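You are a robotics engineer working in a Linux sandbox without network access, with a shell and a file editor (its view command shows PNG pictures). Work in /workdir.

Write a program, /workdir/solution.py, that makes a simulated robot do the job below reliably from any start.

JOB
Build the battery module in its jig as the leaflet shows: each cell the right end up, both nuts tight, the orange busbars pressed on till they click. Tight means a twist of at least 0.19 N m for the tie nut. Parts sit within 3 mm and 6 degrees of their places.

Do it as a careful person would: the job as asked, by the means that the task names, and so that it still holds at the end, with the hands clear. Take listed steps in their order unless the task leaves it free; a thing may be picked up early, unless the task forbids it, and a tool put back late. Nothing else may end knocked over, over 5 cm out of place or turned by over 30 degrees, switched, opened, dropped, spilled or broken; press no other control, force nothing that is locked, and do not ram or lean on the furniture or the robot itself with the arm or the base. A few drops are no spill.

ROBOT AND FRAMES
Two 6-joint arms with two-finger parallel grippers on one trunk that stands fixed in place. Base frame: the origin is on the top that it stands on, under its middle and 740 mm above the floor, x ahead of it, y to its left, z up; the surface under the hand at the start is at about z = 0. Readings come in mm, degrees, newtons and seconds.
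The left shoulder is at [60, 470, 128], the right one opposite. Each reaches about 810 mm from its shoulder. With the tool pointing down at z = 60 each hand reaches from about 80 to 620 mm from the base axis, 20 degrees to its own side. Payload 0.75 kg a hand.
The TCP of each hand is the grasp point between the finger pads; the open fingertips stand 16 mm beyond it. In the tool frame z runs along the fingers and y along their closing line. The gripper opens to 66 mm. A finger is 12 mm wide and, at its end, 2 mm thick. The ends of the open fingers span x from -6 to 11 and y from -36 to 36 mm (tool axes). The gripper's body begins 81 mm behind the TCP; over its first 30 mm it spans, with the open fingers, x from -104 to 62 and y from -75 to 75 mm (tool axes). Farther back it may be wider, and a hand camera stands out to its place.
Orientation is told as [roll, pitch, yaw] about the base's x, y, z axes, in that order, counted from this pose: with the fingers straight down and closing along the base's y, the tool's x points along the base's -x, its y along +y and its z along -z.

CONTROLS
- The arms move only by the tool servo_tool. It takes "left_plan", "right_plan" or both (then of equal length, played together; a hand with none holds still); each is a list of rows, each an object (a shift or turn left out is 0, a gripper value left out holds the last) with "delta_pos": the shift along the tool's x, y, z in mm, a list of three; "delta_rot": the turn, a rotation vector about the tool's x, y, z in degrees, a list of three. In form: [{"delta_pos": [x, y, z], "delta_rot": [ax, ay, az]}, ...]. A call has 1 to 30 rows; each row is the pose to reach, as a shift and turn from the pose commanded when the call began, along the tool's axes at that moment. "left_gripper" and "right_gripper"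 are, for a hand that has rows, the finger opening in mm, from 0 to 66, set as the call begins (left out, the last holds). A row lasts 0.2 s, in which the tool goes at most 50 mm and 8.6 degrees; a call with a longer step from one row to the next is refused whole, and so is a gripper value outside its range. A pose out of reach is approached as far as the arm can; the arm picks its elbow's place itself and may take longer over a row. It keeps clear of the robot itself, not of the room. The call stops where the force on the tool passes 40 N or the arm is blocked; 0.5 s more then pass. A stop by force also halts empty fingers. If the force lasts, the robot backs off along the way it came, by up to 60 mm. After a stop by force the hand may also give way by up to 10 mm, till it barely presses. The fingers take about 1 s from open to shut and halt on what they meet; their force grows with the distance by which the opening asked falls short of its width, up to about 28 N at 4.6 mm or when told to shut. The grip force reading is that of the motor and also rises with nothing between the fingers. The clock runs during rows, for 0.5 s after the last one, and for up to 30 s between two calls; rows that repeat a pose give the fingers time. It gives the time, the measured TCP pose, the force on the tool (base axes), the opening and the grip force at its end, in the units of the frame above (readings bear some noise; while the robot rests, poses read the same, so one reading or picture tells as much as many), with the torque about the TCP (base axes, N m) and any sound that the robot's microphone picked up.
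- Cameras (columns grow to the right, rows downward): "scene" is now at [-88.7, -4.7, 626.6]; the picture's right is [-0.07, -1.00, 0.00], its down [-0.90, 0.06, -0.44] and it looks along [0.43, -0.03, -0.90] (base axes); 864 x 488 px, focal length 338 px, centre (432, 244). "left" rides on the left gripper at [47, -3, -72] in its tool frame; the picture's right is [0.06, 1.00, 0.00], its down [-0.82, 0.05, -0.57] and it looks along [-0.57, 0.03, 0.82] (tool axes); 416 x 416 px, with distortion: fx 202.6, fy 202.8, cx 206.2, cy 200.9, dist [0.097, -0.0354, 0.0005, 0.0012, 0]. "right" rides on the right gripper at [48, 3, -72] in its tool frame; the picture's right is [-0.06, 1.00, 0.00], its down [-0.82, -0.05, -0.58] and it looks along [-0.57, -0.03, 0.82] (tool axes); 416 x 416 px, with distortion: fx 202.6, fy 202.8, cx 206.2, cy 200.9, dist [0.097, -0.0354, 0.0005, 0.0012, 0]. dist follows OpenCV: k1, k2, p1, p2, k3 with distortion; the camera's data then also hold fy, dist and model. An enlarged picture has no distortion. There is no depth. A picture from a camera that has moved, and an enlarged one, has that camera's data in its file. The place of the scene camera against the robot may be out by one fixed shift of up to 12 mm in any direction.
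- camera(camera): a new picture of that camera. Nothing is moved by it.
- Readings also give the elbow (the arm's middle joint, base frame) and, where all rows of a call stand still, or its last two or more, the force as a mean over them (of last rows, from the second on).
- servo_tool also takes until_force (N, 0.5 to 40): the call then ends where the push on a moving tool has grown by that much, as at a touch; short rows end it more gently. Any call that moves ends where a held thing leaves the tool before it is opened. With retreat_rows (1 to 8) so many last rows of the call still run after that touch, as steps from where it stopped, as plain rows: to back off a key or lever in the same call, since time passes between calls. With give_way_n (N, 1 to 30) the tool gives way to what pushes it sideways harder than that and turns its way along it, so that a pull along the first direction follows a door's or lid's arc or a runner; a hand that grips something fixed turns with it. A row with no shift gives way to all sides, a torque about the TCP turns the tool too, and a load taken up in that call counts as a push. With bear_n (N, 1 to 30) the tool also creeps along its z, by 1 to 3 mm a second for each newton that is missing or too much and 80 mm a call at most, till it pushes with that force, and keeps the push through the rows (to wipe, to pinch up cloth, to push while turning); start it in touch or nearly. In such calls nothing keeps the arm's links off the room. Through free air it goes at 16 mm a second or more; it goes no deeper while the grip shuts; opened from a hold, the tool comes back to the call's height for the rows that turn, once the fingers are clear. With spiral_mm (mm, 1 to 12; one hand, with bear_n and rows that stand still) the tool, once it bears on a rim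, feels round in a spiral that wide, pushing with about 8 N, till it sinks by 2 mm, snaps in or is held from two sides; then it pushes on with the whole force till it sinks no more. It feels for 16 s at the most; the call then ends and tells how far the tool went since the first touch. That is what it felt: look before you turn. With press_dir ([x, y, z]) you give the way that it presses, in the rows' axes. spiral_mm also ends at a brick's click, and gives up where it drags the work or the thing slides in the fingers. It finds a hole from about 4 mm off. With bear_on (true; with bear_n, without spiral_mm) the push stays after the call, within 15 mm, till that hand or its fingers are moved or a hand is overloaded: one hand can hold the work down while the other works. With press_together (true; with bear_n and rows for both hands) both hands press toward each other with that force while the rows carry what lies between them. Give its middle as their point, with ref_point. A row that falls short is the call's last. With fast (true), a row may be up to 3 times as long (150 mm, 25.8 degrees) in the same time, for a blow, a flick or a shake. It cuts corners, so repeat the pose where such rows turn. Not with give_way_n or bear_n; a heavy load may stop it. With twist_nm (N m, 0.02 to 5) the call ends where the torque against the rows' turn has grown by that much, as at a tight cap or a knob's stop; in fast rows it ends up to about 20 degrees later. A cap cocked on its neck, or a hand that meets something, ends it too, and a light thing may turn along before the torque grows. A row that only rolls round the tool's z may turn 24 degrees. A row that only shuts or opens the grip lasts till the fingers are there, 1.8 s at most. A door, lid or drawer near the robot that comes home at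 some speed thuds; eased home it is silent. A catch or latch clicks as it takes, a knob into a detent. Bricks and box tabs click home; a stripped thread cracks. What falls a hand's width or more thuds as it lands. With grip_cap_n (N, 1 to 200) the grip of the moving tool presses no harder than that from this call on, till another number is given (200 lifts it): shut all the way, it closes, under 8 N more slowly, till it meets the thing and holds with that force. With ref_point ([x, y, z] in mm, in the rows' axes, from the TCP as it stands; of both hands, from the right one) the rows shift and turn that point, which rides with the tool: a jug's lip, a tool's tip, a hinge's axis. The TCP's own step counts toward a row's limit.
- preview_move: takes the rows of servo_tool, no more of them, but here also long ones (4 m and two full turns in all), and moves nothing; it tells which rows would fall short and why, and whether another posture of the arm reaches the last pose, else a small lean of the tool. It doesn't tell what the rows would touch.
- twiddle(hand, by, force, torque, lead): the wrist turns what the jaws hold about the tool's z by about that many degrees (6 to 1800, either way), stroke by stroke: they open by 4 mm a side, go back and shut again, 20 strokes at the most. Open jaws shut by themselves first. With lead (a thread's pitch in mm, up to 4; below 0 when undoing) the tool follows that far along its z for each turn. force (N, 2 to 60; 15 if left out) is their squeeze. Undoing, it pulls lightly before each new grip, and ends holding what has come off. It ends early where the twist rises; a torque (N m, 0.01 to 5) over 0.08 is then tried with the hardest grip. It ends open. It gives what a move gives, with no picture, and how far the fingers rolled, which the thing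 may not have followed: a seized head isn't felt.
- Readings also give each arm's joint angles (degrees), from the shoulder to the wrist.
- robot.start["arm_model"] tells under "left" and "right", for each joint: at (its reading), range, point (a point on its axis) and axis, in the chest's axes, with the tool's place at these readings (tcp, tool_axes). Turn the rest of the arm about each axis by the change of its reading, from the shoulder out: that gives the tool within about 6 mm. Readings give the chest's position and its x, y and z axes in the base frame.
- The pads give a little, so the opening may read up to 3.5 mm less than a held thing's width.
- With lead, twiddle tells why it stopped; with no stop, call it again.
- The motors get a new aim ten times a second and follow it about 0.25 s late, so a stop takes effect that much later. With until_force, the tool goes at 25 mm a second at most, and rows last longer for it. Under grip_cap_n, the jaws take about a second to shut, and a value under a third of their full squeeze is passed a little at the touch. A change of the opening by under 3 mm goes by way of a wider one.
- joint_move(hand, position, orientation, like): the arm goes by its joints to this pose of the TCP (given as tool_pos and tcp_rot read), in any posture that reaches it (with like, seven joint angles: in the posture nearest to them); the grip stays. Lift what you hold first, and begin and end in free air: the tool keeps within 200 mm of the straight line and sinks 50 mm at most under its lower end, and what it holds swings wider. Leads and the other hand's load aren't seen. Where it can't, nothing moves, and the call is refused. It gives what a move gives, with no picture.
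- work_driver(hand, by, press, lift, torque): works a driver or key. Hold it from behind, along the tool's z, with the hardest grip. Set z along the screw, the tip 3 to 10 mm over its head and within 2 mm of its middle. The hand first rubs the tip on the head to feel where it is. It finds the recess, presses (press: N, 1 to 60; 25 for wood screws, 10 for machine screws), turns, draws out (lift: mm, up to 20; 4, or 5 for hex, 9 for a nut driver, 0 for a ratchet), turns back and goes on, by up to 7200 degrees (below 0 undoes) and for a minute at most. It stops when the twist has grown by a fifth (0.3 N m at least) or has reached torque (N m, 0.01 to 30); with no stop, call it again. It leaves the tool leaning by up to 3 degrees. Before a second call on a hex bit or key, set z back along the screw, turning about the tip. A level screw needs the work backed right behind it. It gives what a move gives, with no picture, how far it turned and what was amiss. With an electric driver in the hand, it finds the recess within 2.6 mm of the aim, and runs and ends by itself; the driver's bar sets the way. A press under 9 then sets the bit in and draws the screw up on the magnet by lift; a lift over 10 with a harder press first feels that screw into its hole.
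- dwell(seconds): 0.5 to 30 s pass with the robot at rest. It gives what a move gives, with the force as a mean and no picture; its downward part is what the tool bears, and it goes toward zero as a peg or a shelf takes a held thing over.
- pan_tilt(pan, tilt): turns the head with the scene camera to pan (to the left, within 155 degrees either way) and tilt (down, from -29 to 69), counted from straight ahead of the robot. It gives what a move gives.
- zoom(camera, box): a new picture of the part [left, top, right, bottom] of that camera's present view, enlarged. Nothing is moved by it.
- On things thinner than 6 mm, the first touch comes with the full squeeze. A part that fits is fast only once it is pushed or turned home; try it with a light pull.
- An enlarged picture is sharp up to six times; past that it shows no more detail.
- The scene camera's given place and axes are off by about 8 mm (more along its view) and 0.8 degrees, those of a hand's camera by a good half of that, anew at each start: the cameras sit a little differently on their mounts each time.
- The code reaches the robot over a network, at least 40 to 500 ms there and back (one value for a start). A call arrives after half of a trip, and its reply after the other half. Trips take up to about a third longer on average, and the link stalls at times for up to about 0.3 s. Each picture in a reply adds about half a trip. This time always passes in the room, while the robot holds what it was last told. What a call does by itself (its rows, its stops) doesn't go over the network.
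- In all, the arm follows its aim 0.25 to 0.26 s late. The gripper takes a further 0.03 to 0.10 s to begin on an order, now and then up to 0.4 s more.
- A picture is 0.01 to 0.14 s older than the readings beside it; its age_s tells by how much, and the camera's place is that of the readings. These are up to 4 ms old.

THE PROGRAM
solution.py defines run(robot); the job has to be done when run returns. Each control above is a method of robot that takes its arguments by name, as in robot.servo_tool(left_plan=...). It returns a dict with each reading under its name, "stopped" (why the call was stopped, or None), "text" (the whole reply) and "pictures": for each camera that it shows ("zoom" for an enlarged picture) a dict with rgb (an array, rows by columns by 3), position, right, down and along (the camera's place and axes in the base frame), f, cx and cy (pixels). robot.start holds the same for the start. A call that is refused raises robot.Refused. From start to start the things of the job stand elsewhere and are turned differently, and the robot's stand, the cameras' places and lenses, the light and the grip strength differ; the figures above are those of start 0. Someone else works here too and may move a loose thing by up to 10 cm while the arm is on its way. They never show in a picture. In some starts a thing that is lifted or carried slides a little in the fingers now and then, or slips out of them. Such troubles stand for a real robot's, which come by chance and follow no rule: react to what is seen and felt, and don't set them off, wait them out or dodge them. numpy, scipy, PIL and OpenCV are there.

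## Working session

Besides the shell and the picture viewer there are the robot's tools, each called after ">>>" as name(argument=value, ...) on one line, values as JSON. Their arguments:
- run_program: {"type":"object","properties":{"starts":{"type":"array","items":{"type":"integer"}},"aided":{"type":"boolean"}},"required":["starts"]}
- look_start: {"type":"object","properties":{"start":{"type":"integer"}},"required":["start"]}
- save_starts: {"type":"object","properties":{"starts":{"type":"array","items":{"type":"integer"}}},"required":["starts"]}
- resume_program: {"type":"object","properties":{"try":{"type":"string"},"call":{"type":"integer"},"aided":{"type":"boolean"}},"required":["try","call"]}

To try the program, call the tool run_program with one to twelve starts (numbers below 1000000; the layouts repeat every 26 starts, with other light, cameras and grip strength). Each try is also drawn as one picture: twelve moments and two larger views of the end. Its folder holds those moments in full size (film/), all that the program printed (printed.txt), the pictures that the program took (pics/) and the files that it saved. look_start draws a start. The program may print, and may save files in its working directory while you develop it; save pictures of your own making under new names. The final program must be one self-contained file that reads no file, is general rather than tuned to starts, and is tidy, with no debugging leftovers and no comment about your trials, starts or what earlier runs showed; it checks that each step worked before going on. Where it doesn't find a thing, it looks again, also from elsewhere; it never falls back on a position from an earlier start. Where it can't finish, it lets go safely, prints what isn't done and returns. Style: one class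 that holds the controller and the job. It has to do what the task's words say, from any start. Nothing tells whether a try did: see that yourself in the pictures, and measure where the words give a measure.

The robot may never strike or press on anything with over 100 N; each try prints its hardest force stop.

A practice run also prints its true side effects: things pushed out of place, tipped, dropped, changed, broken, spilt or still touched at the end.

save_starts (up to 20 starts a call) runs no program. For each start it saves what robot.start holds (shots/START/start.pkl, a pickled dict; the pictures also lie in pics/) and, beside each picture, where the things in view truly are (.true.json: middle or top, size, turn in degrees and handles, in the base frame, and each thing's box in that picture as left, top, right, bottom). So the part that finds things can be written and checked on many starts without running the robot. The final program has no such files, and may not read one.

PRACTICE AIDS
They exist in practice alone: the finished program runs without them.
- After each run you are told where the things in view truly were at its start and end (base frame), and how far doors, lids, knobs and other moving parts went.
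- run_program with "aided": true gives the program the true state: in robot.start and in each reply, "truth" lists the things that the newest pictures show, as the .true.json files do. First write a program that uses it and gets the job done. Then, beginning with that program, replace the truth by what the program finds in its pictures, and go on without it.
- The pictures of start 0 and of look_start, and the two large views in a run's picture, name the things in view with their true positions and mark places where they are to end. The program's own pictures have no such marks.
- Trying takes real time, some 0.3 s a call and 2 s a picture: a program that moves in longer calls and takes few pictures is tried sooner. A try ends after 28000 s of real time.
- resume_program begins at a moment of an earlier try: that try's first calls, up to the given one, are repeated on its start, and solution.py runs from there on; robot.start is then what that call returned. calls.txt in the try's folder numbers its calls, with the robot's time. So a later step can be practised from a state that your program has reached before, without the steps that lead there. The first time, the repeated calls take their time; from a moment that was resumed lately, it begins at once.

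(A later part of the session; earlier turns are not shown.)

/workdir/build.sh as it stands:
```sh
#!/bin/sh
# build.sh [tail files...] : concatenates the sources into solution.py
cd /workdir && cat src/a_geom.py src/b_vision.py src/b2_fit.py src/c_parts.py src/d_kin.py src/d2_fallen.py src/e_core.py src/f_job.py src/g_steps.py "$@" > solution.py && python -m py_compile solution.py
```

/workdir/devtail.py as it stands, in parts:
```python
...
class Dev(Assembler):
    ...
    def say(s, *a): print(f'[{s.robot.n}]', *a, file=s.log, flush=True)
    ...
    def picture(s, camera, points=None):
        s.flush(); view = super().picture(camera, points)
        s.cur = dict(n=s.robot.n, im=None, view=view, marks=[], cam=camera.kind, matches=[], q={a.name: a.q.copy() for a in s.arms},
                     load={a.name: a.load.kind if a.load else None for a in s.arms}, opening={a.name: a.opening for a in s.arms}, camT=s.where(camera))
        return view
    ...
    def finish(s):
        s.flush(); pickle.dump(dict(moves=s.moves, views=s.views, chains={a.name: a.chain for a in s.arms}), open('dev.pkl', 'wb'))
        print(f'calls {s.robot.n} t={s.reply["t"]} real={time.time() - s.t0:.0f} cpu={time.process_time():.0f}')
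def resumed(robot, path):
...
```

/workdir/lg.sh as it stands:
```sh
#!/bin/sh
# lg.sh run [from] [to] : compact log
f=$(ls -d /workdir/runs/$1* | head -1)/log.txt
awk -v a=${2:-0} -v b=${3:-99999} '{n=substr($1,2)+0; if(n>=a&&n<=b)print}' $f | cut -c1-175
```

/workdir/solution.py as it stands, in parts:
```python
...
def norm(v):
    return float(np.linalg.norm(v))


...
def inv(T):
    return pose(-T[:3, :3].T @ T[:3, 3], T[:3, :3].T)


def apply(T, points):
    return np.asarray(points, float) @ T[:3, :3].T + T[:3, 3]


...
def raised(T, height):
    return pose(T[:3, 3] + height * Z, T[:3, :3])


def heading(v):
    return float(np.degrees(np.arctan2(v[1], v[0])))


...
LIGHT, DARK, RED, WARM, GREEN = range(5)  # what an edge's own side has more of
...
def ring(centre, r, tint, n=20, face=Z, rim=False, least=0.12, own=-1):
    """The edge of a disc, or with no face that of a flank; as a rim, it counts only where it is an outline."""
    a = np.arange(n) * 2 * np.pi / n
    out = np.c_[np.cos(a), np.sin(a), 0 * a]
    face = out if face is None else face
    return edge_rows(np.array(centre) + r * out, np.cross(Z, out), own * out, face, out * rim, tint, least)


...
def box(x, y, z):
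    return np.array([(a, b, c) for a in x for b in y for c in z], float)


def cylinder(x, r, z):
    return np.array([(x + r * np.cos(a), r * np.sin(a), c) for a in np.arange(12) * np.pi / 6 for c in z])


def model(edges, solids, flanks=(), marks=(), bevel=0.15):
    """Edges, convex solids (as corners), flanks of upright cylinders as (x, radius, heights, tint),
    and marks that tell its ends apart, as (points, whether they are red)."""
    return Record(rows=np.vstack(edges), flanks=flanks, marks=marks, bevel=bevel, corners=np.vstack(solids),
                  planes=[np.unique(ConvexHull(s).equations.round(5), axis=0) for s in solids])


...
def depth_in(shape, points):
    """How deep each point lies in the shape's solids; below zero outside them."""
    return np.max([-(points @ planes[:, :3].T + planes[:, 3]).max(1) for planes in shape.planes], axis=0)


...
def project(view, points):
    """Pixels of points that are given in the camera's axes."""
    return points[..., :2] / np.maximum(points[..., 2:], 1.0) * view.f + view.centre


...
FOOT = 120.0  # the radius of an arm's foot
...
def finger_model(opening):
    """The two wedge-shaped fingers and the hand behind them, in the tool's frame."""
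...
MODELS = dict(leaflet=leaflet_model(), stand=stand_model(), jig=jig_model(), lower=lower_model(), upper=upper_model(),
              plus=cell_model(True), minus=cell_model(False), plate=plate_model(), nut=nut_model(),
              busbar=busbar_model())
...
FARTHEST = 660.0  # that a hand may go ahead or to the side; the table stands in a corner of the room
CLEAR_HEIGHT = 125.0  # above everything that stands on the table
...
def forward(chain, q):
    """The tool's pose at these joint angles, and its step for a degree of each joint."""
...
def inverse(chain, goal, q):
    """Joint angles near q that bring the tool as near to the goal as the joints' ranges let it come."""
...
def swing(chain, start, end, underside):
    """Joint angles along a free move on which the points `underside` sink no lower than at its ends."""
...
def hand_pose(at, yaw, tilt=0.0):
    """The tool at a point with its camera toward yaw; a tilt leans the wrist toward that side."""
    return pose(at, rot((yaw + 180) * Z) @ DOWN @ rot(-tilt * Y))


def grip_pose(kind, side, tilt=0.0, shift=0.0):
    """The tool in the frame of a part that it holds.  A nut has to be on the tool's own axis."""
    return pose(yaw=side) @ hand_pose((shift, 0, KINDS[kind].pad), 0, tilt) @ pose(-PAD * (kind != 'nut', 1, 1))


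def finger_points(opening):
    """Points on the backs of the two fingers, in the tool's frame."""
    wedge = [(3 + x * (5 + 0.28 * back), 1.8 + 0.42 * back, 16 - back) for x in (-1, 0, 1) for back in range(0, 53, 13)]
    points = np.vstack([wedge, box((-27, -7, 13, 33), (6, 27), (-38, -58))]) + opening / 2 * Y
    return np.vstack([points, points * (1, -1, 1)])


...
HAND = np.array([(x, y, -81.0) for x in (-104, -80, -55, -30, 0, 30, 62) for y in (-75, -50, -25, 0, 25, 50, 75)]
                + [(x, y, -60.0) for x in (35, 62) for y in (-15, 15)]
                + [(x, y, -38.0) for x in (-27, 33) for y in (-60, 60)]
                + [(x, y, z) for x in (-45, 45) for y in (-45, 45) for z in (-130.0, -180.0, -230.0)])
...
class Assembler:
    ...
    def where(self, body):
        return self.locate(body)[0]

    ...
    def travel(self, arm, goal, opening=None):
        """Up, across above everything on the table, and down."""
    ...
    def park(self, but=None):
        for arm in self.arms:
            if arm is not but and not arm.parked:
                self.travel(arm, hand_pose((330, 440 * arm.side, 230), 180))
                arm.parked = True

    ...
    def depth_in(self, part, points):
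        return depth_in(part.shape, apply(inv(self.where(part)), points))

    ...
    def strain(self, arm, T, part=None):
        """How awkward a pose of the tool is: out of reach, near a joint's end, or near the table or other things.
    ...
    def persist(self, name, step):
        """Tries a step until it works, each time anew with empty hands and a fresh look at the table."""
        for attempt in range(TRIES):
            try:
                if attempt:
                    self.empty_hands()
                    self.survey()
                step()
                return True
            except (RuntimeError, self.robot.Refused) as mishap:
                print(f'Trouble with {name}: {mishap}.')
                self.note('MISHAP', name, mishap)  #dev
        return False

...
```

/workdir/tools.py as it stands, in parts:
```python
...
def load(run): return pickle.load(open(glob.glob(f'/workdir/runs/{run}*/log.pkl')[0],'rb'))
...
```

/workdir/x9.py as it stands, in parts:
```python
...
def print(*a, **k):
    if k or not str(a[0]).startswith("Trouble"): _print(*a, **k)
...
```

```bash
cd /workdir && cat x11.py | head -30; ls runs/061_start25/ | head -40; grep CHECKPOINT runs/061_start25/log.txt | head -14
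cat > x12.py <<'E'
def run(robot):
    s = resumed(robot, '/workdir/runs/061_start25/cp_1.pkl')
    try:
        shots = []
        s.park()
        for name, at, yaw, tilt in (('left', (200, 280, 260), 70, 45), ('left', (60, 260, 330), 90, 55), ('left', (330, 150, 330), 40, 50), ('right', (100, -250, 300), -80, 55)):
            arm = s.arms[name == 'right']
            s.park(but=arm)
            T = hand_pose(at, yaw, tilt)
            s.say('strain', s.strain(arm, T))
            try:
                s.travel(arm, T, 66)
            except RuntimeError as e:
                s.say('err', e)
            v = s.picture(arm.camera)
            shots.append(dict(rgb=v.rgb, f=v.f, centre=v.centre, T=s.where(arm.camera)))
        s.park()
        v = s.picture(s.head); shots.append(dict(rgb=v.rgb, f=v.f, centre=v.centre, T=s.where(s.head)))
        pickle.dump(shots, open('pole.pkl', 'wb'))
    finally:
        s.finish()
E
./build.sh devtail.py x12.py; python - <<'E'
import pickle,sys
sys.path.insert(0,'/workdir')
import solution
print(pickle.load(open('/workdir/runs/061_start25/cp_1.pkl','rb'))[0])
E
```

```text
def run(robot):
    s = resumed(robot, PATH); s.robot.n = CALL
    s.take_in(robot.start)
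    for a in s.arms: a.stopped, a.parked = True, False
    for p in s.loose('nut'): s.forget(p)
    try: s.build()
    finally: s.finish()
PATH, CALL = '/workdir/runs/056_start50/cp_16.pkl', 659
calls.txt
cp_1.pkl
cp_10.pkl
cp_11.pkl
cp_12.pkl
cp_13.pkl
cp_2.pkl
cp_3.pkl
cp_4.pkl
cp_5.pkl
cp_6.pkl
cp_7.pkl
cp_8.pkl
cp_9.pkl
dev.pkl
film
film.png
log.txt
pics
printed.txt
replies.txt
solution.py
v
[87] CHECKPOINT 1 t=131.3 real=128
[111] CHECKPOINT 2 t=166.6 real=154
[140] CHECKPOINT 3 t=210.3 real=184
[164] CHECKPOINT 4 t=246.4 real=208
[188] CHECKPOINT 5 t=284.4 real=234
[212] CHECKPOINT 6 t=325.8 real=261
[236] CHECKPOINT 7 t=364.0 real=287
[263] CHECKPOINT 8 t=404.7 real=317
[288] CHECKPOINT 9 t=441.7 real=344
[311] CHECKPOINT 10 t=477.6 real=369
[335] CHECKPOINT 11 t=516.4 real=394
[358] CHECKPOINT 12 t=553.5 real=419
[378] CHECKPOINT 13 t=586.8 real=444
87
```

>>> resume_program(try="061_start25", call=87)

```text
start 25: the program ran to its end; ended at 175 s after 16 calls; force stops 0; side effects: none; picture: runs/062_start25/film.png
truly, at the start (base frame, mm): lower cell holder middle [32.0, -239.0, 47.0], turned 108.0 degrees; cooling plate middle [-18.0, 193.0, 21.0], turned 132.0 degrees; upper cell holder middle [201.0, -329.0, 7.0], turned -98.0 degrees; module cell middle [286.0, 235.0, 39.0], turned -89.0 degrees; module cell middle [239.0, 277.0, 39.0], turned -42.0 degrees; module cell middle [241.0, 189.0, 39.0], turned 5.0 degrees; module cell middle [331.0, 280.0, 39.0], turned 52.0 degrees; module cell middle [334.0, 148.0, 39.0], turned 99.0 degrees; module cell middle [242.0, 145.0, 39.0], turned 146.0 degrees; module cell middle [288.0, 147.0, 39.0], turned -167.0 degrees; module cell middle [240.0, 233.0, 39.0], turned -120.0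 degrees; module cell middle [287.0, 191.0, 39.0], turned -73.0 degrees; module cell middle [332.0, 236.0, 39.0], turned -26.0 degrees; module cell middle [285.0, 278.0, 39.0], turned 21.0 degrees; module cell middle [333.0, 192.0, 39.0], turned 68.0 degrees; insulated busbar middle [323.0, 42.0, 17.0], turned -95.0 degrees
truly, at the end (base frame, mm): lower cell holder middle [172.0, -40.0, 57.0], turned -90.0 degrees; cooling plate middle [-18.0, 193.0, 21.0], turned 132.0 degrees; upper cell holder middle [201.0, -329.0, 7.0], turned -98.0 degrees; module cell middle [286.0, 235.0, 39.0], turned -89.0 degrees; module cell middle [239.0, 277.0, 39.0], turned -42.0 degrees; module cell middle [241.0, 189.0, 39.0], turned 5.0 degrees; module cell middle [331.0, 280.0, 39.0], turned 52.0 degrees; module cell middle [334.0, 148.0, 39.0], turned 99.0 degrees; module cell middle [242.0, 145.0, 39.0], turned 146.0 degrees; module cell middle [288.0, 147.0, 39.0], turned -167.0 degrees; module cell middle [240.0, 233.0, 39.0], turned -120.0 degrees; module cell middle [287.0, 191.0, 39.0], turned -73.0 degrees; module cell middle [332.0, 236.0, 39.0], turned -26.0 degrees; module cell middle [285.0, 278.0, 39.0], turned 21.0 degrees; module cell middle [333.0, 192.0, 39.0], turned 68.0 degrees; insulated busbar middle [323.0, 42.0, 17.0], turned -95.0 degrees
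calls 103 t=174.5 real=21 cpu=1
```

```bash
cd /workdir && cat runs/062_start25/log.txt | cut -c1-150; cat > t63.py <<'E'
import pickle, sys, numpy as np, cv2
from solution import *
shots = pickle.load(open('runs/062_start25/pole.pkl','rb'))
ims=[]
for s in shots:
    im = cv2.resize(np.clip(s['rgb'][:,:,::-1]*1.3,0,255).astype(np.uint8), None, fx=1.5, fy=1.5)
    v = Record(f=s['f'], centre=s['centre'])
    for z in range(0,601,50):
        P = apply(inv(s['T']), cylinder(0,35,(z,)))
        for u,p in zip(project(v,P),P):
            if p[2]>10 and abs(u).max()<3000: cv2.circle(im, tuple(int(a) for a in (u+.5)*1.5), 1, (0,255,255), -1)
    ims.append(im)
m = np.vstack([np.hstack(ims[:2]), np.hstack(ims[2:4])])
cv2.imwrite('pics/m.png', m); cv2.imwrite('pics/m2.png', ims[4])
E
python t63.py
```

```text
[87] strain 4698.869787068708
[89] l move to [207.9 278.2 258. ] err=[ 1.56  0.31 -0.86  0.23 -0.23  0.11] F=[2.5, -1.9, 1.9] g=65.5 
[90] strain 13738.32215058625
[92] l move to [ 60.4 240.  336.2] err=[ 0.35  0.33 -1.02  0.23  0.    0.15] F=[0.1, 2.3, -4.2] g=65.5 
[93] strain 3.151563684662735
[94] l move to [326.8 152.7 330.4] err=[-3.21  2.69  0.47  0.48 -0.18  0.12] F=[-6.6, 4.0, -4.4] g=65.5 
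[97] l move to [333.2 439.3 228.4] err=[ 2.36 -0.55 -1.55 -0.06  0.54 -0.26] F=[6.8, -1.3, 4.4] g=65.5 
[97] strain 2.2359661855932975
[99] r move to [ 102.  -250.8  300. ] err=[ 1.94 -0.8  -0.03 -0.39 -0.14 -0.28] F=[4.5, 0.7, 6.5] g=65.9 
[102] r move to [ 329.9 -437.7  232.1] err=[-0.19  2.28  2.18  0.24 -0.46  0.49] F=[-5.0, 1.1, -4.7] g=65.9 
```

View /workdir/pics/m.png

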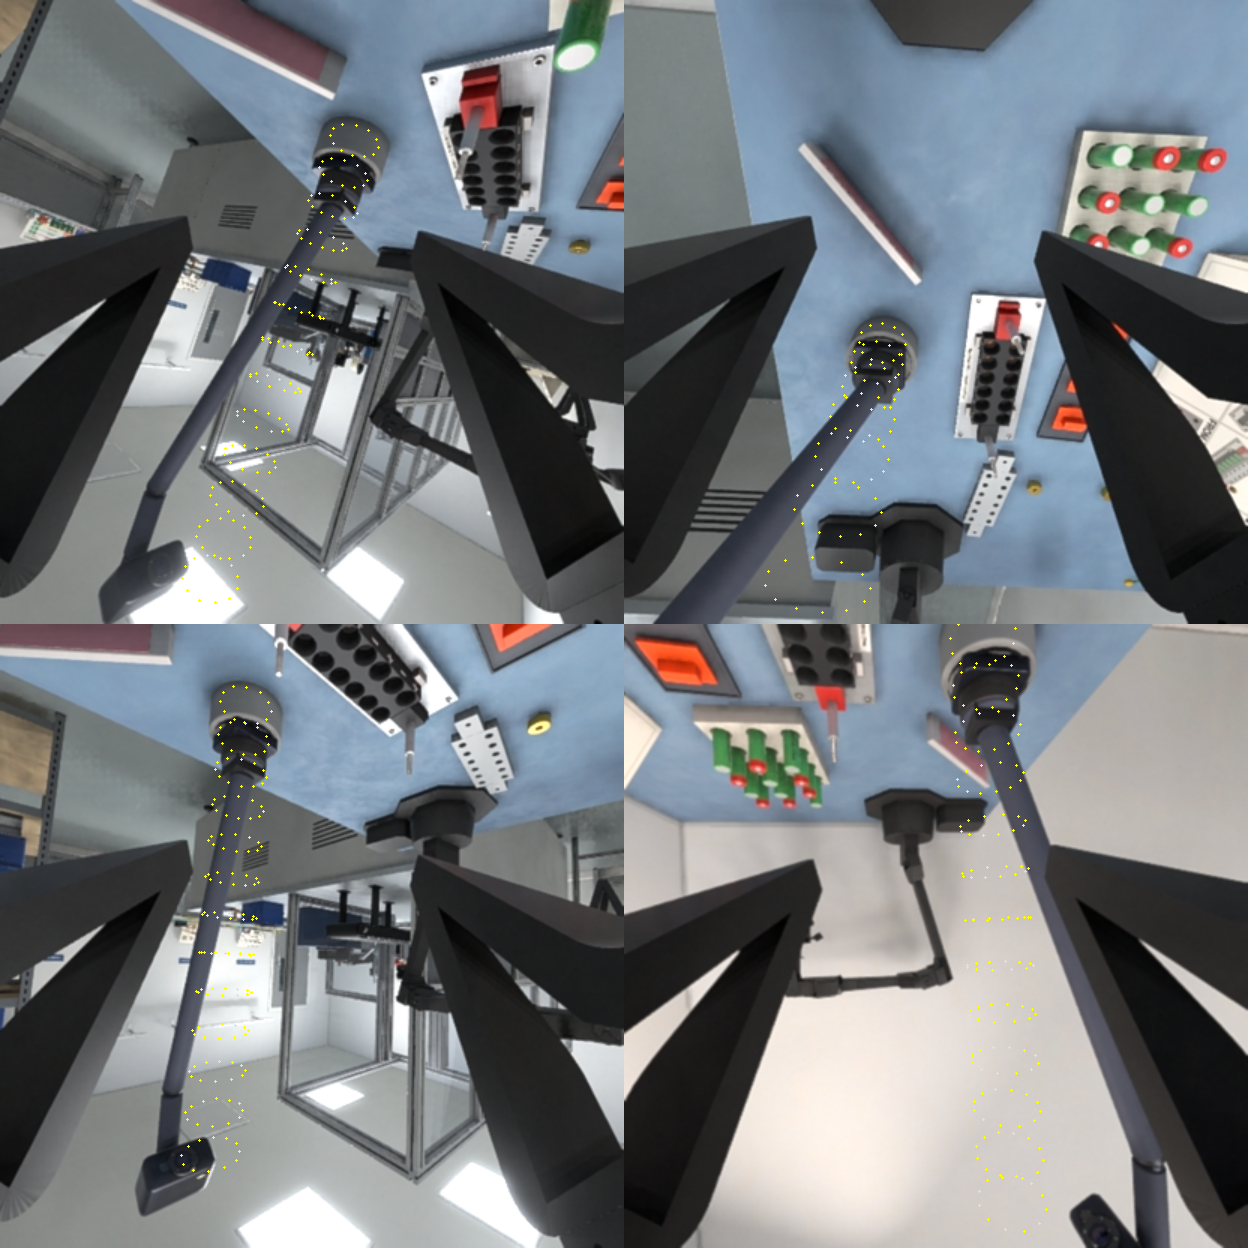

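```bash
cd /workdir && cat > t64.py <<'E'
import pickle, sys, numpy as np, cv2
from solution import *
np.set_printoptions(precision=1, suppress=True)
shots = pickle.load(open('runs/062_start25/pole.pkl','rb'))
def tri(obs):
    A=np.zeros((3,3)); b=np.zeros(3)
    for k,(u,v) in obs.items():
        s=shots[k]; p=(np.array([u-624*(k%2), v-624*(k//2)])+.5)/1.5-.5
        d=s['T'][:3,:3]@np.r_[(p-s['centre'])/s['f'],1]; d/=norm(d); M=np.eye(3)-np.outer(d,d); A+=M; b+=M@s['T'][:3,3]
    return np.linalg.solve(A,b)
a=tri({0:(330,215),2:(243,775),3:(992,728)}); b=tri({0:(156,495),2:(172,1095),3:(1150,1165)})
print(a,b, np.degrees(np.arctan2(a[0]-b[0], b[2]-a[2])))
for k,w,p in ((3,30,b),(2,20,b),(3,29,a),(3,54,a-25*Z),(3,93,50*Z)):
    s=shots[k]; print(w/1.5/s['f']*apply(inv(s['T']),p)[2])
print('base top', tri({0:(347,172),2:(245,730),3:(988,665)}), 'head', tri({0:(145,585),2:(175,1175),3:(1110,1235)}), shots[4]['T'][:3,3])
E
python t64.py; ls -d runs/058* runs/056* runs/053* | tr '\n' ' '
```

```text
[ -3.8  -7.7 102.6] [-158.1   -6.2  585.4] 17.725460320259785
33.34914011984071
32.74540396532421
30.534337260946323
56.88455407614299
100.09818585257901
base top [-2.1 -7.6 36.1] head [-107.     4.3  674.4] [-89.3  -0.9 618.5]
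runs/053_start184 runs/056_start185 runs/056_start22 runs/056_start39 runs/056_start40 runs/056_start41 runs/056_start42 runs/056_start44 runs/056_start45 runs/056_start46 runs/056_start47 runs/056_start48 runs/056_start50 runs/058_start208 runs/058_start209 runs/058_start210 runs/058_start211 runs/058_start212 runs/058_start213 runs/058_start214 runs/058_start215 runs/058_start216 runs/058_start217 runs/058_start218 runs/058_start219 
```

```bash
cd /workdir && cat > t65.py <<'E'
import pickle, sys, glob, numpy as np
import solution
from solution import *
np.set_printoptions(precision=0, suppress=True)
POLE = np.vstack([cylinder(-4,17,(103,)), cylinder(-158,17,(585,))])
obst = dict(pole=model([ring((0,0,0),45,DARK)], [cylinder(0,50,(0,40)), cylinder(0,33,(0,110)), POLE]),
            col=model([ring((0,0,0),45,DARK)], [cylinder(60, r, (0, z)) + y * Y for y in (-470, 470) for r, z in ((FOOT, 20), (108, 70), (70, 190))]))
def dense(c):
    lo,hi=c.min(0),c.max(0)
    return box(*[np.linspace(a,b,max(2,int((b-a)/15)+1)) for a,b in zip(lo,hi)])
for d in sorted(sum([glob.glob(p) for p in sys.argv[1:]],[])):
    try: D=pickle.load(open(d+'/dev.pkl','rb')); st=pickle.load(open(d+'/cp_1.pkl','rb'))[1]
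    except Exception as e: continue
    leaf=[p for p in st['parts'] if p.kind=='leaflet']
    worst={}
    for m in D['moves']:
        ch=D['chains'][m['arm']]; A,B=forward(ch,m['start'])[0],forward(ch,m['goal'])[0]
        if not m['free'] or norm((A-B)[:2,3])<25 and abs(m['start']-m['goal']).max()<15: continue
        load=[apply(inv(grip_pose(m['load'],0,8)), dense(MODELS[m['load']].corners))] if m['load'] else []
        pts=np.vstack([finger_model(30).corners]+load)
        def above(T): return raised(T,max(0.,CLEAR_HEIGHT-apply(T,pts)[:,2].min()))
        q0=inverse(ch,above(A),m['start']); q1=inverse(ch,above(B),m['goal'])
        body=np.vstack([dense(box((-104,62),(-75,75),(-111,-81))) if 0 else HAND, finger_points(40)]+load)
        for q in swing(ch,q0,q1,pts):
            P=apply(forward(ch,q)[0],body)
            c={k:-depth_in(s,P).max() for k,s in obst.items()}
            if leaf: c['leaflet']=-depth_in(MODELS['leaflet'],apply(inv(leaf[0].T),P)).max()
            c['wall']=FARTHEST-P[:,:2].max()
            for k,v in c.items():
                if v<worst.get(k,(999,))[0]: worst[k]=(round(v),m['n'],m['arm'][0],m['load'])
    print(d, int(d.split('start')[1])%26, worst)
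E
python t65.py 'runs/056*' 'runs/058*' 'runs/061*'
```

```text
runs/056_start185 3 {'pole': (80, 53, 'r', 'lower'), 'col': (75, 53, 'r', 'lower'), 'leaflet': (81, 821, 'r', None), 'wall': (24, 377, 'l', None)}
runs/056_start22 22 {'pole': (71, 52, 'r', 'lower'), 'col': (72, 286, 'l', None), 'leaflet': (23, 394, 'r', 'upper'), 'wall': (62, 394, 'r', 'upper')}
runs/056_start39 13 {'pole': (70, 638, 'l', None), 'col': (26, 39, 'r', None), 'leaflet': (26, 617, 'r', None), 'wall': (16, 617, 'r', None)}
runs/056_start40 14 {'pole': (62, 645, 'r', None), 'col': (59, 360, 'l', None), 'leaflet': (75, 424, 'r', None), 'wall': (50, 360, 'l', None)}
runs/056_start41 15 {'pole': (55, 50, 'l', 'lower'), 'col': (76, 439, 'r', None), 'leaflet': (40, 415, 'l', 'plate'), 'wall': (50, 403, 'l', None)}
runs/056_start42 16 {'pole': (42, 49, 'r', 'lower'), 'col': (55, 472, 'r', 'upper'), 'leaflet': (81, 623, 'r', 'nut'), 'wall': (129, 648, 'r', None)}
runs/056_start44 18 {'pole': (60, 49, 'r', 'lower'), 'col': (47, 401, 'l', 'plus'), 'leaflet': (55, 538, 'r', 'nut'), 'wall': (29, 527, 'r', None)}
runs/056_start45 19 {'pole': (38, 655, 'r', 'nut'), 'col': (62, 365, 'l', None), 'leaflet': (83, 613, 'r', None), 'wall': (82, 850, 'r', None)}
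runs/056_start46 20 {'pole': (65, 424, 'l', None), 'col': (63, 401, 'l', None), 'leaflet': (70, 546, 'r', None), 'wall': (20, 473, 'l', None)}
runs/056_start47 21 {'pole': (53, 48, 'r', 'lower'), 'col': (65, 404, 'r', 'upper'), 'leaflet': (79, 430, 'r', None), 'wall': (122, 352, 'r', None)}
runs/056_start48 22 {'pole': (72, 50, 'r', 'lower'), 'col': (72, 314, 'l', None), 'leaflet': (23, 429, 'r', 'upper'), 'wall': (62, 429, 'r', 'upper')}
runs/056_start50 24 {'pole': (82, 386, 'r', None), 'col': (57, 225, 'l', 'minus'), 'leaflet': (9, 489, 'r', 'upper'), 'wall': (32, 489, 'r', 'upper')}
runs/058_start208 0 {'pole': (83, 616, 'l', None), 'col': (55, 50, 'r', 'lower'), 'leaflet': (89, 761, 'r', None), 'wall': (96, 761, 'r', None)}
runs/058_start209 1 {'pole': (76, 50, 'r', 'lower'), 'col': (56, 50, 'r', 'lower'), 'leaflet': (81, 553, 'r', None), 'wall': (72, 553, 'r', None)}
runs/058_start210 2 {'pole': (25, 50, 'r', 'lower'), 'col': (59, 167, 'l', None), 'leaflet': (22, 582, 'r', 'nut'), 'wall': (63, 572, 'r', None)}
runs/058_start211 3 {'pole': (68, 606, 'l', None), 'col': (74, 50, 'r', 'lower'), 'leaflet': (108, 790, 'r', None), 'wall': (23, 366, 'l', None)}
runs/058_start212 4 {'pole': (64, 620, 'r', 'nut'), 'col': (26, 39, 'r', None), 'leaflet': (44, 431, 'l', 'plate'), 'wall': (57, 421, 'l', None)}
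runs/058_start213 5 {'pole': (70, 348, 'l', None), 'col': (42, 41, 'r', None), 'leaflet': (25, 437, 'l', 'plate'), 'wall': (20, 426, 'l', None)}
runs/058_start214 6 {'pole': (69, 402, 'l', 'plate'), 'col': (31, 40, 'r', None), 'leaflet': (81, 792, 'l', None), 'wall': (85, 470, 'r', None)}
runs/058_start215 7 {'pole': (38, 383, 'l', 'plate'), 'col': (44, 40, 'r', None), 'leaflet': (62, 555, 'r', None), 'wall': (36, 555, 'r', None)}
runs/058_start216 8 {'pole': (64, 349, 'l', None), 'col': (30, 39, 'r', None), 'leaflet': (70, 814, 'l', None), 'wall': (92, 787, 'r', None)}
runs/058_start217 9 {'pole': (46, 308, 'l', None), 'col': (50, 40, 'r', None), 'leaflet': (80, 842, 'r', None), 'wall': (86, 398, 'l', None)}
runs/058_start218 10 {'pole': (71, 335, 'l', None), 'col': (46, 40, 'r', None), 'leaflet': (53, 660, 'r', None), 'wall': (47, 660, 'r', None)}
runs/058_start219 11 {'pole': (37, 53, 'r', 'lower'), 'col': (51, 42, 'r', None), 'leaflet': (52, 673, 'r', 'nut'), 'wall': (104, 673, 'r', 'nut')}
runs/061_start25 25 {'pole': (-14, 391, 'l', 'plate'), 'col': (55, 51, 'r', 'lower'), 'leaflet': (-28, 851, 'l', None), 'wall': (17, 851, 'l', None)}
runs/061_start308 22 {'pole': (71, 49, 'r', 'lower'), 'col': (38, 524, 'l', 'plate'), 'leaflet': (148, 367, 'l', None), 'wall': (6, 502, 'l', None)}
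runs/061_start311 25 {'pole': (-13, 387, 'l', 'plate'), 'col': (27, 672, 'r', None), 'leaflet': (-24, 403, 'r', None), 'wall': (17, 409, 'r', None)}
runs/061_start337 25 {'pole': (-13, 405, 'l', 'plate'), 'col': (55, 53, 'r', 'lower'), 'leaflet': (-27, 421, 'l', None), 'wall': (16, 421, 'l', None)}
```

```bash
cd /workdir && ./lg.sh 061_start308 540 556 | grep -v "s sees " | cut -c1-220; awk '$1>=545 && $1<=556' runs/061_start308/replies.txt | cut -c1-400; ./lg.sh 061_start337 419 424 | grep -v " sees " | cut -c1-200; python - <<'E'
import pickle,sys
sys.path.insert(0,'/workdir')
from solution import *
import glob
for d in sorted(glob.glob('/workdir/runs/05[68]*')+glob.glob('/workdir/runs/061*')):
    st=pickle.load(open(d+'/cp_1.pkl','rb'))[1]
    print(d[-12:], [(p.T[:3,3].round().tolist(), round(heading(p.T[:3,0]))) for p in st['parts'] if p.kind in('leaflet',)], [p.T[:2,3].round().tolist() for p in st['parts'] if p.kind in('jig',)])
E
grep -l "slipped\|not in the hand" runs/*/printed.txt | while read f; do echo $f $(grep "slipped\|not in the hand" $f | sed 's/Trouble with //' | tr '\n' ' '); done
```

```text
[541] l move to [310.7 451.7 109.9] err=[ 0.77  0.48 -1.13 -0.1   0.13  0.1 ] F=[0.9, 0.3, 4.5] g=30.3 
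[542]    l sees plate28 ok n=120 share=1.00 surp=0.4 step=[-0.02  0.13  0.03  0.1   0.03  0.57]
[543] l move to [310.4 451.7  65.8] err=[ 0.21  0.45 -0.2  -0.04 -0.26 -0.29] F=[1.1, -1.2, 4.2] g=30.3 
[544]    l sees plate28 ok n=120 share=0.99 surp=0.5 step=[ 0.3   0.01 -0.03 -0.1  -0.   -0.03]
[545] l move (contact) to [310.  451.5  46.5] err=[-0.32  0.28 -0.51  0.18 -0.12  0.04] F=[1.5, -1.8, 4.9] g=30.3 
[546] ** gripped 11.3 33.0 [-0.58  0.29 -0.75  0.18 -0.09  0.06]
[547] l move (contact) to [308.4 452.2  88.7] err=[-1.45  0.6  -2.57 -0.08  0.25 -0.1 ] F=[0.1, 0.0, -6.7] g=11.3 
[548]    l sees plate28 NO n=114 share=0.45 surp=0.6 step=[-0.65 -0.17 -0.29  0.86  0.2   0.2 ]
[549]    l sees plate28 NO n=114 share=0.36 surp=5.1 step=[  8.88 -14.47 -13.13 -22.26  -9.08  -5.89]
[549] ** MISHAP the cooling plate it sits badly in the hand
[549] ** aside [303.89 474.29  -0.25] 17.082253906206937 2 0
[550] l move to [307.6 456.1 170.5] err=[ 16.16 -35.01 103.78  17.65  -7.45 162.63] F=[3.5, 0.2, 3.3] g=0.0 stopped in row 11 (left hand): the held thing left the tool; the co
[550] ** MISHAP the cooling plate it has slipped out of the hand
[552] l move (contact) to [306.5 456.3 200. ] err=[-1.39  0.23 -0.35  0.22  0.32  0.26] F=[-1.4, 1.2, -5.0] g=10.0 
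[554] l move to [328.9 440.4 229.1] err=[-2.06  0.57 -0.8   0.16  0.57  0.22] F=[-0.3, 0.9, -0.4] g=10.0 
550 servo_tool stopped in row 11 (left hand): the held thing left the tool; the commanded pose is now the measured one ['stopped in row 11 (left hand): the held thing left the tool; the commanded pose is now the measured one']
[419] found plate 1.55 [594. 188.   0.] 9
[419] ** choice plate left 1046.9 0.3 0 [-27.5   0.   47.    0.    0.  180. ]
[421] l move to [566.  180.5 111.9] err=[-0.65 -1.55  1.01 -0.16 -0.46  0.19] F=[2.5, -1.9, 3.2] g=30.0 
[423] ** MISHAP the cooling plate it is not where it was seen
056_start185 [([519.0, 145.0, -0.0], -6)] [[274.0, 60.0]]
/056_start22 [([531.0, -40.0, -2.0], 1)] [[272.0, 11.0]]
/056_start39 [([539.0, 15.0, -2.0], -5)] [[279.0, 5.0]]
/056_start40 [([540.0, 8.0, -2.0], -1)] [[272.0, 60.0]]
/056_start41 [([499.0, -117.0, -0.0], 0)] [[267.0, -40.0]]
/056_start42 [([476.0, -140.0, 0.0], -1)] [[220.0, -42.0]]
/056_start44 [([522.0, 102.0, -2.0], 2)] [[271.0, 60.0]]
/056_start45 [([514.0, 11.0, -3.0], 0)] [[268.0, 12.0]]
/056_start46 [([497.0, 117.0, 0.0], 1)] [[271.0, 59.0]]
/056_start47 [([470.0, -131.0, 0.0], 1)] [[224.0, -39.0]]
/056_start48 [([531.0, -41.0, -2.0], 2)] [[273.0, 10.0]]
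/056_start50 [([520.0, -29.0, -2.0], 0)] [[273.0, 12.0]]
058_start208 [([510.0, -27.0, -2.0], -1)] [[270.0, -37.0]]
058_start209 [([529.0, 53.0, -2.0], 2)] [[269.0, 60.0]]
058_start210 [([480.0, -8.0, -2.0], -2)] [[223.0, -40.0]]
058_start211 [([520.0, 163.0, 0.0], -3)] [[273.0, 60.0]]
058_start212 [([539.0, -27.0, -2.0], -1)] [[283.0, -41.0]]
058_start213 [([535.0, -0.0, -3.0], 2)] [[270.0, 60.0]]
058_start214 [([512.0, 7.0, -1.0], 7)] [[261.0, -36.0]]
058_start215 [([528.0, 97.0, -1.0], 3)] [[268.0, 7.0]]
058_start216 [([508.0, -87.0, -2.0], 11)] [[267.0, 14.0]]
058_start217 [([461.0, -41.0, -3.0], 3)] [[220.0, -35.0]]
058_start218 [([509.0, 51.0, -2.0], 2)] [[258.0, 14.0]]
058_start219 [([464.0, -37.0, -3.0], 3)] [[217.0, -42.0]]
/061_start25 [([424.0, -40.0, -1.0], -1)] [[170.0, -43.0]]
061_start308 [([533.0, -40.0, -2.0], 2)] [[274.0, 10.0]]
061_start311 [([422.0, -38.0, -1.0], -1)] [[168.0, -42.0]]
061_start337 [([427.0, -42.0, -2.0], -2)] [[173.0, -44.0]]
runs/041_start63/printed.txt a tie nut: it is not in the hand.
runs/045_start82/printed.txt a minus-up cell: it is not in the hand. a minus-up cell: it is not in the hand.
runs/047_start133/printed.txt a tie nut: it has slipped out of the hand.
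runs/047_start136/printed.txt a tie nut: it is not in the hand.
runs/047_start137/printed.txt a tie nut: it is not in the hand.
runs/048_start161/printed.txt a nut: it is not in the hand. a nut: it is not in the hand.
runs/049_start158/printed.txt a nut: it has slipped out of the hand.
runs/051_start183/printed.txt a tie nut: it is not in the hand.
runs/055_start21/printed.txt the lower holder: it is not in the hand.
runs/056_start40/printed.txt a tie nut: it has slipped out of the hand.
runs/056_start45/printed.txt a tie nut: it has slipped out of the hand.
runs/059_start25/printed.txt the cooling plate: it has slipped out of the hand.
runs/059_start309/printed.txt a tie nut: it is not in the hand.
runs/061_start25/printed.txt the cooling plate: it has slipped out of the hand.
runs/061_start308/printed.txt the cooling plate: it has slipped out of the hand.
runs/061_start311/printed.txt the cooling plate: it has slipped out of the hand.
runs/061_start337/printed.txt the cooling plate: it has slipped out of the hand.
```

```bash
cd /workdir && grep -h "\*\* choice" runs/05*/log.txt runs/061*/log.txt | awk '{print $6, $4}' | sort -n | tail -25 | tr '\n' ';'; grep -n "def swing" -A14 src/d_kin.py; grep -n "def travel" -A18 src/e_core.py; grep -n "def follow" -A6 src/e_core.py
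```

```text
1902.2 plus;2982.4 nut;3021.4 nut;3061.6 nut;3081.9 nut;3136.5 nut;3153.1 nut;3179.2 nut;3197.5 nut;3204.0 nut;3244.9 nut;5525.6 nut;5563.5 nut;5566.5 nut;5569.3 nut;5575.6 nut;5584.7 nut;5585.8 nut;5589.1 nut;5594.1 nut;5601.1 nut;5667.6 nut;5671.0 nut;5919.1 plate;5929.1 plate;90:def swing(chain, start, end, underside):
91-    """Joint angles along a free move on which the points `underside` sink no lower than at its ends."""
92-    def lowest(T):
93-        return apply(T, underside)[:, 2].min()
94-    A, B = forward(chain, start)[0], forward(chain, end)[0]
95-    count = int(max(norm(A[:3, 3] - B[:3, 3]) / 30, abs(end - start).max() / 6)) + 1
96-    path = []
97-    for share in np.arange(1, count + 1) / count:
98-        q = start + share * (end - start)
99-        T = forward(chain, q)[0]
100-        path.append(inverse(chain, raised(T, (1 - share) * lowest(A) + share * lowest(B) - lowest(T)), q))
101-    return path
102-
103-
104-def within_steps(chain, aims):
294:    def travel(self, arm, goal, opening=None):
295-        """Up, across above everything on the table, and down."""
296-        if apply(goal, HAND)[:, :2].max() > FARTHEST:
297-            raise RuntimeError('it is too near a wall')
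298-        if arm.stopped:
299-            self.set_aim(arm)
300-        chain, inner = self.as_read(arm, goal)
301-        load = [apply(arm.load.T, arm.load.shape.corners)] if arm.load else []
302-        points = np.vstack([arm.fingers.shape.corners] + load)
303-
304-        def above(T):
305-            return raised(T, max(0.0, CLEAR_HEIGHT - apply(T, points)[:, 2].min()))
306-        up = straight(chain, arm.q, above(forward(chain, arm.q)[0]), 25.0)
307-        over = posture(chain, above(inner))
308-        self.follow(arm, up + swing(chain, up[-1], over, points) + straight(chain, over, inner, 20.0), opening)
309-
310-    def grip(self, arm, opening):
311-        self.play(arm, [arm.aim] * (5 if opening == 0 else 3), opening)
312-
254:    def follow(self, arm, path, opening=None, free=True):
255-        """Leads each joint along a path by as much as it trails; free moves also teach how much that is."""
256-        start, steps, arm.parked = arm.q, np.diff([arm.q] + path, axis=0), False
257-        ways = np.clip(steps * len(path) / 0.08, -1, 1)
258-        aims = [self.lead(arm, q, way) for q, way in zip([start] + path, [ways[0], *ways])]
259-        done = self.play(arm, aims + aims[-1:], opening)
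260-        self.note_move(arm, start, path[-1], ways[-1], free)  #dev
```

```bash
cd /workdir && python - <<'E'
import glob,re
for f in sorted(glob.glob('runs/0[56]*/log.txt')):
    L=[l for l in open(f) if ' sees ' not in l]
    for i,l in enumerate(L):
        if '** choice' in l:
            c=float(l.split()[5])
            if c>40 and 'choice' not in L[i+1]:
                out=next((x.strip()[:60] for x in L[i+1:] if 'gripped' in x or 'MISHAP' in x),None)
                print(f[5:-8], l.strip()[:44], '->', out)
E
```

```text
050_start156 [311] ** choice nut right 46.8 0 0 [ 10.     -> [322] ** gripped 24.8 33.0 [-0.2  -0.24 -0.56 -0.04 -0.07  0
050_start158 [264] ** choice nut right 101.3 0 40 [  3.69 -> [272] ** gripped 24.4 33.2 [-0.28  0.55  0.35  0.21  0.14  0
050_start160 [70] ** choice nut right 45.4 0 300 [  8.55  -> [81] ** gripped 24.4 33.4 [ 0.6  -0.58 -1.41 -0.04 -0.06 -0.
050_start162 [392] ** choice nut left 40.2 0 100 [  8.55  -> [404] ** MISHAP a nut something is in the way of the left ha
050_start162 [417] ** choice nut left 40.3 0 0 [  8.55  - -> [434] ** gripped 24.2 32.6 [-0.87 -2.73  4.43 -0.3  -0.47 -0
051_start183 [260] ** choice minus left 92.6 0 340 [  7.1 -> [277] ** gripped 19.8 32.7 [-0.58  0.94 -1.25 -0.05  0.37 -0
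051_start184 [230] ** choice minus left 369.4 0.0 280 [   -> [238] ** gripped 19.9 32.5 [-0.25  0.93  0.27 -0.14 -0.15  0
051_start184 [370] ** choice plus left 193.8 0.0 280 [  1 -> [379] ** gripped 20.4 33.0 [ 0.26 -0.12  0.    0.04 -0.18  0
051_start184 [415] ** choice plus left 497.3 0.0 300 [  1 -> [424] ** gripped 19.9 32.9 [-0.49  0.64  0.23 -0.06  0.23 -0
051_start186 [333] ** choice minus left 57.9 0 0 [  7.16  -> [336] ** MISHAP a minus-up cell the left arm did not get whe
051_start186 [349] ** choice minus left 52.8 0 0 [  9.26  -> [353] ** MISHAP a minus-up cell something is in the way of t
051_start186 [375] ** choice minus left 59.7 0 20 [ 10.   -> [384] ** MISHAP a minus-up cell something is in the way of t
051_start186 [406] ** choice minus left 60.8 0 340 [  7.1 -> [409] ** MISHAP a minus-up cell the left arm did not get whe
051_start186 [431] ** choice minus left 63.5 0 0 [10.  -0 -> [442] ** MISHAP a minus-up cell the left arm did not get whe
051_start186 [456] ** choice minus left 70.2 0 20 [  7.16 -> [462] ** MISHAP a minus-up cell the left arm did not get whe
051_start186 [494] ** choice minus left 49.8 0 340 [10.   -> [502] ** MISHAP a minus-up cell the left arm did not get whe
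051_start186 [525] ** choice minus left 63.0 0 0 [  9.26  -> [540] ** MISHAP a minus-up cell something is in the way of t
051_start187 [211] ** choice minus left 330.8 0.0 320 [   -> [219] ** gripped 19.9 21.0 [-0.72  0.9  -0.01 -0.38  0.18 -0
051_start188 [38] ** choice lower right 68.2 0.5 0 [ 34.1 -> [46] ** gripped 60.9 25.3 [-0.18 -0.09  2.31  0.03  0.19 -0.
051_start190 [322] ** choice minus left 1123.2 0.0 340 [  -> [330] ** gripped 19.9 33.5 [-0.2  -0.02  0.91 -0.3  -0.07 -0
056_start39 [615] ** choice nut right 61.9 0.0 260 [  3. -> [624] ** gripped 24.7 33.4 [-0.42 -0.49  0.6  -0.05 -0.11 -0
056_start42 [204] ** choice minus left 833.0 0.0 300 [   -> [212] ** gripped 20.0 32.7 [-0.28 -0.19  0.06  0.57 -0.99  0
056_start42 [346] ** choice plus left 397.6 0.0 320 [  1 -> [355] ** gripped 19.9 33.4 [-0.17 -0.15  0.86 -0.2   0.   -0
056_start44 [139] ** choice minus left 63.3 0.0 300 [  1 -> [146] ** gripped 20.2 29.0 [-0.46 -0.5  -0.24  0.19 -0.42  0
056_start44 [222] ** choice minus left 1515.9 0.0 280 [  -> [231] ** gripped 20.2 29.3 [-0.17 -0.35 -0.3   0.34 -1.57  0
056_start44 [388] ** choice plus left 1902.2 0.0 300 [   -> [396] ** gripped 20.2 28.7 [-0.3  -0.09 -0.54  1.7   0.93  0
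056_start44 [430] ** choice plus left 1839.3 0.0 320 [   -> [438] ** gripped 20.0 29.2 [-0.64  0.71 -1.13  1.39  1.26 -0
056_start46 [189] ** choice minus left 139.7 0.0 340 [   -> [196] ** gripped 20.2 28.8 [-0.47  0.46  0.35  0.54 -0.45  0
056_start47 [349] ** choice plate right 564.3 0.4 180 [  -> [368] ** gripped 11.6 23.5 [-1.08 -0.3   0.89  0.25  0.15  0
056_start50 [214] ** choice minus left 956.2 0.0 300 [   -> [221] ** gripped 20.1 25.9 [-0.08  0.28  1.17 -0.13 -0.11  0
056_start50 [409] ** choice plus left 64.8 0.0 320 [  1. -> [419] ** gripped 20.0 25.6 [-0.2  -0.38 -0.64 -0.09  0.11  0
058_start210 [187] ** choice minus left 398.7 0.0 280 [   -> [195] ** gripped 20.3 33.1 [-0.2  -0.17  0.39 -0.06 -0.33 -0
058_start210 [321] ** choice plus left 174.0 0.0 280 [  1 -> [330] ** gripped 20.1 32.9 [-0.29  0.05  0.75 -0.    0.08 -0
058_start210 [360] ** choice plus left 372.1 0.0 300 [  1 -> [367] ** gripped 19.9 33.0 [-0.8   0.03 -0.08  0.07  0.18  0
058_start213 [202] ** choice minus left 302.3 0.0 320 [   -> [210] ** gripped 20.0 27.2 [ 0.43 -0.07  0.34 -0.37  0.14  0
058_start214 [38] ** choice lower right 53.8 0.5 0 [ 27.5 -> [46] ** gripped 61.0 26.0 [ 0.59  0.25 -0.11  0.13  0.05 -0.
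058_start216 [213] ** choice minus left 1110.7 0.0 340 [  -> [221] ** gripped 19.9 32.8 [-0.45  0.56  0.13  0.05 -0.1   0
058_start219 [205] ** choice minus left 1312.8 0.0 300 [  -> [214] ** gripped 20.0 33.1 [ 0.24 -0.23 -0.31  0.1  -0.25  0
061_start25 [511] ** choice plate right 53.3 0.2 0 [-27. -> [523] ** gripped 11.5 24.0 [ 0.05  0.79  0.48  0.08  0.06 -0
061_start25 [617] ** choice plate right 157.9 0.2 0 [-27 -> [625] ** gripped 11.2 24.0 [-0.32  0.57  0.98  0.15 -0.06 -0
061_start25 [725] ** choice plate left 158.3 0.2 180 [ 1 -> [733] ** gripped 11.4 23.9 [ 0.23 -0.11 -0.62 -0.04 -0.19 -0
061_start25 [829] ** choice plate left 162.5 0.2 0 [-23. -> [835] ** MISHAP the cooling plate the left arm did not get w
061_start25 [849] ** choice plate left 993.0 0.2 0 [-27. -> [853] ** MISHAP the cooling plate it is not where it was see
061_start25 [917] ** choice plate left 5919.1 0.2 0 [-28 -> [917] ** MISHAP the cooling plate it is too near a wall
061_start25 [926] ** choice plate left 5929.1 0.2 0 [-28 -> [926] ** MISHAP the cooling plate it is too near a wall
061_start311 [401] ** choice plate right 686.2 0.3 180 [- -> [405] ** MISHAP the cooling plate it is not where it was see
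061_start337 [419] ** choice plate left 1046.9 0.3 0 [-27 -> [423] ** MISHAP the cooling plate it is not where it was see
```

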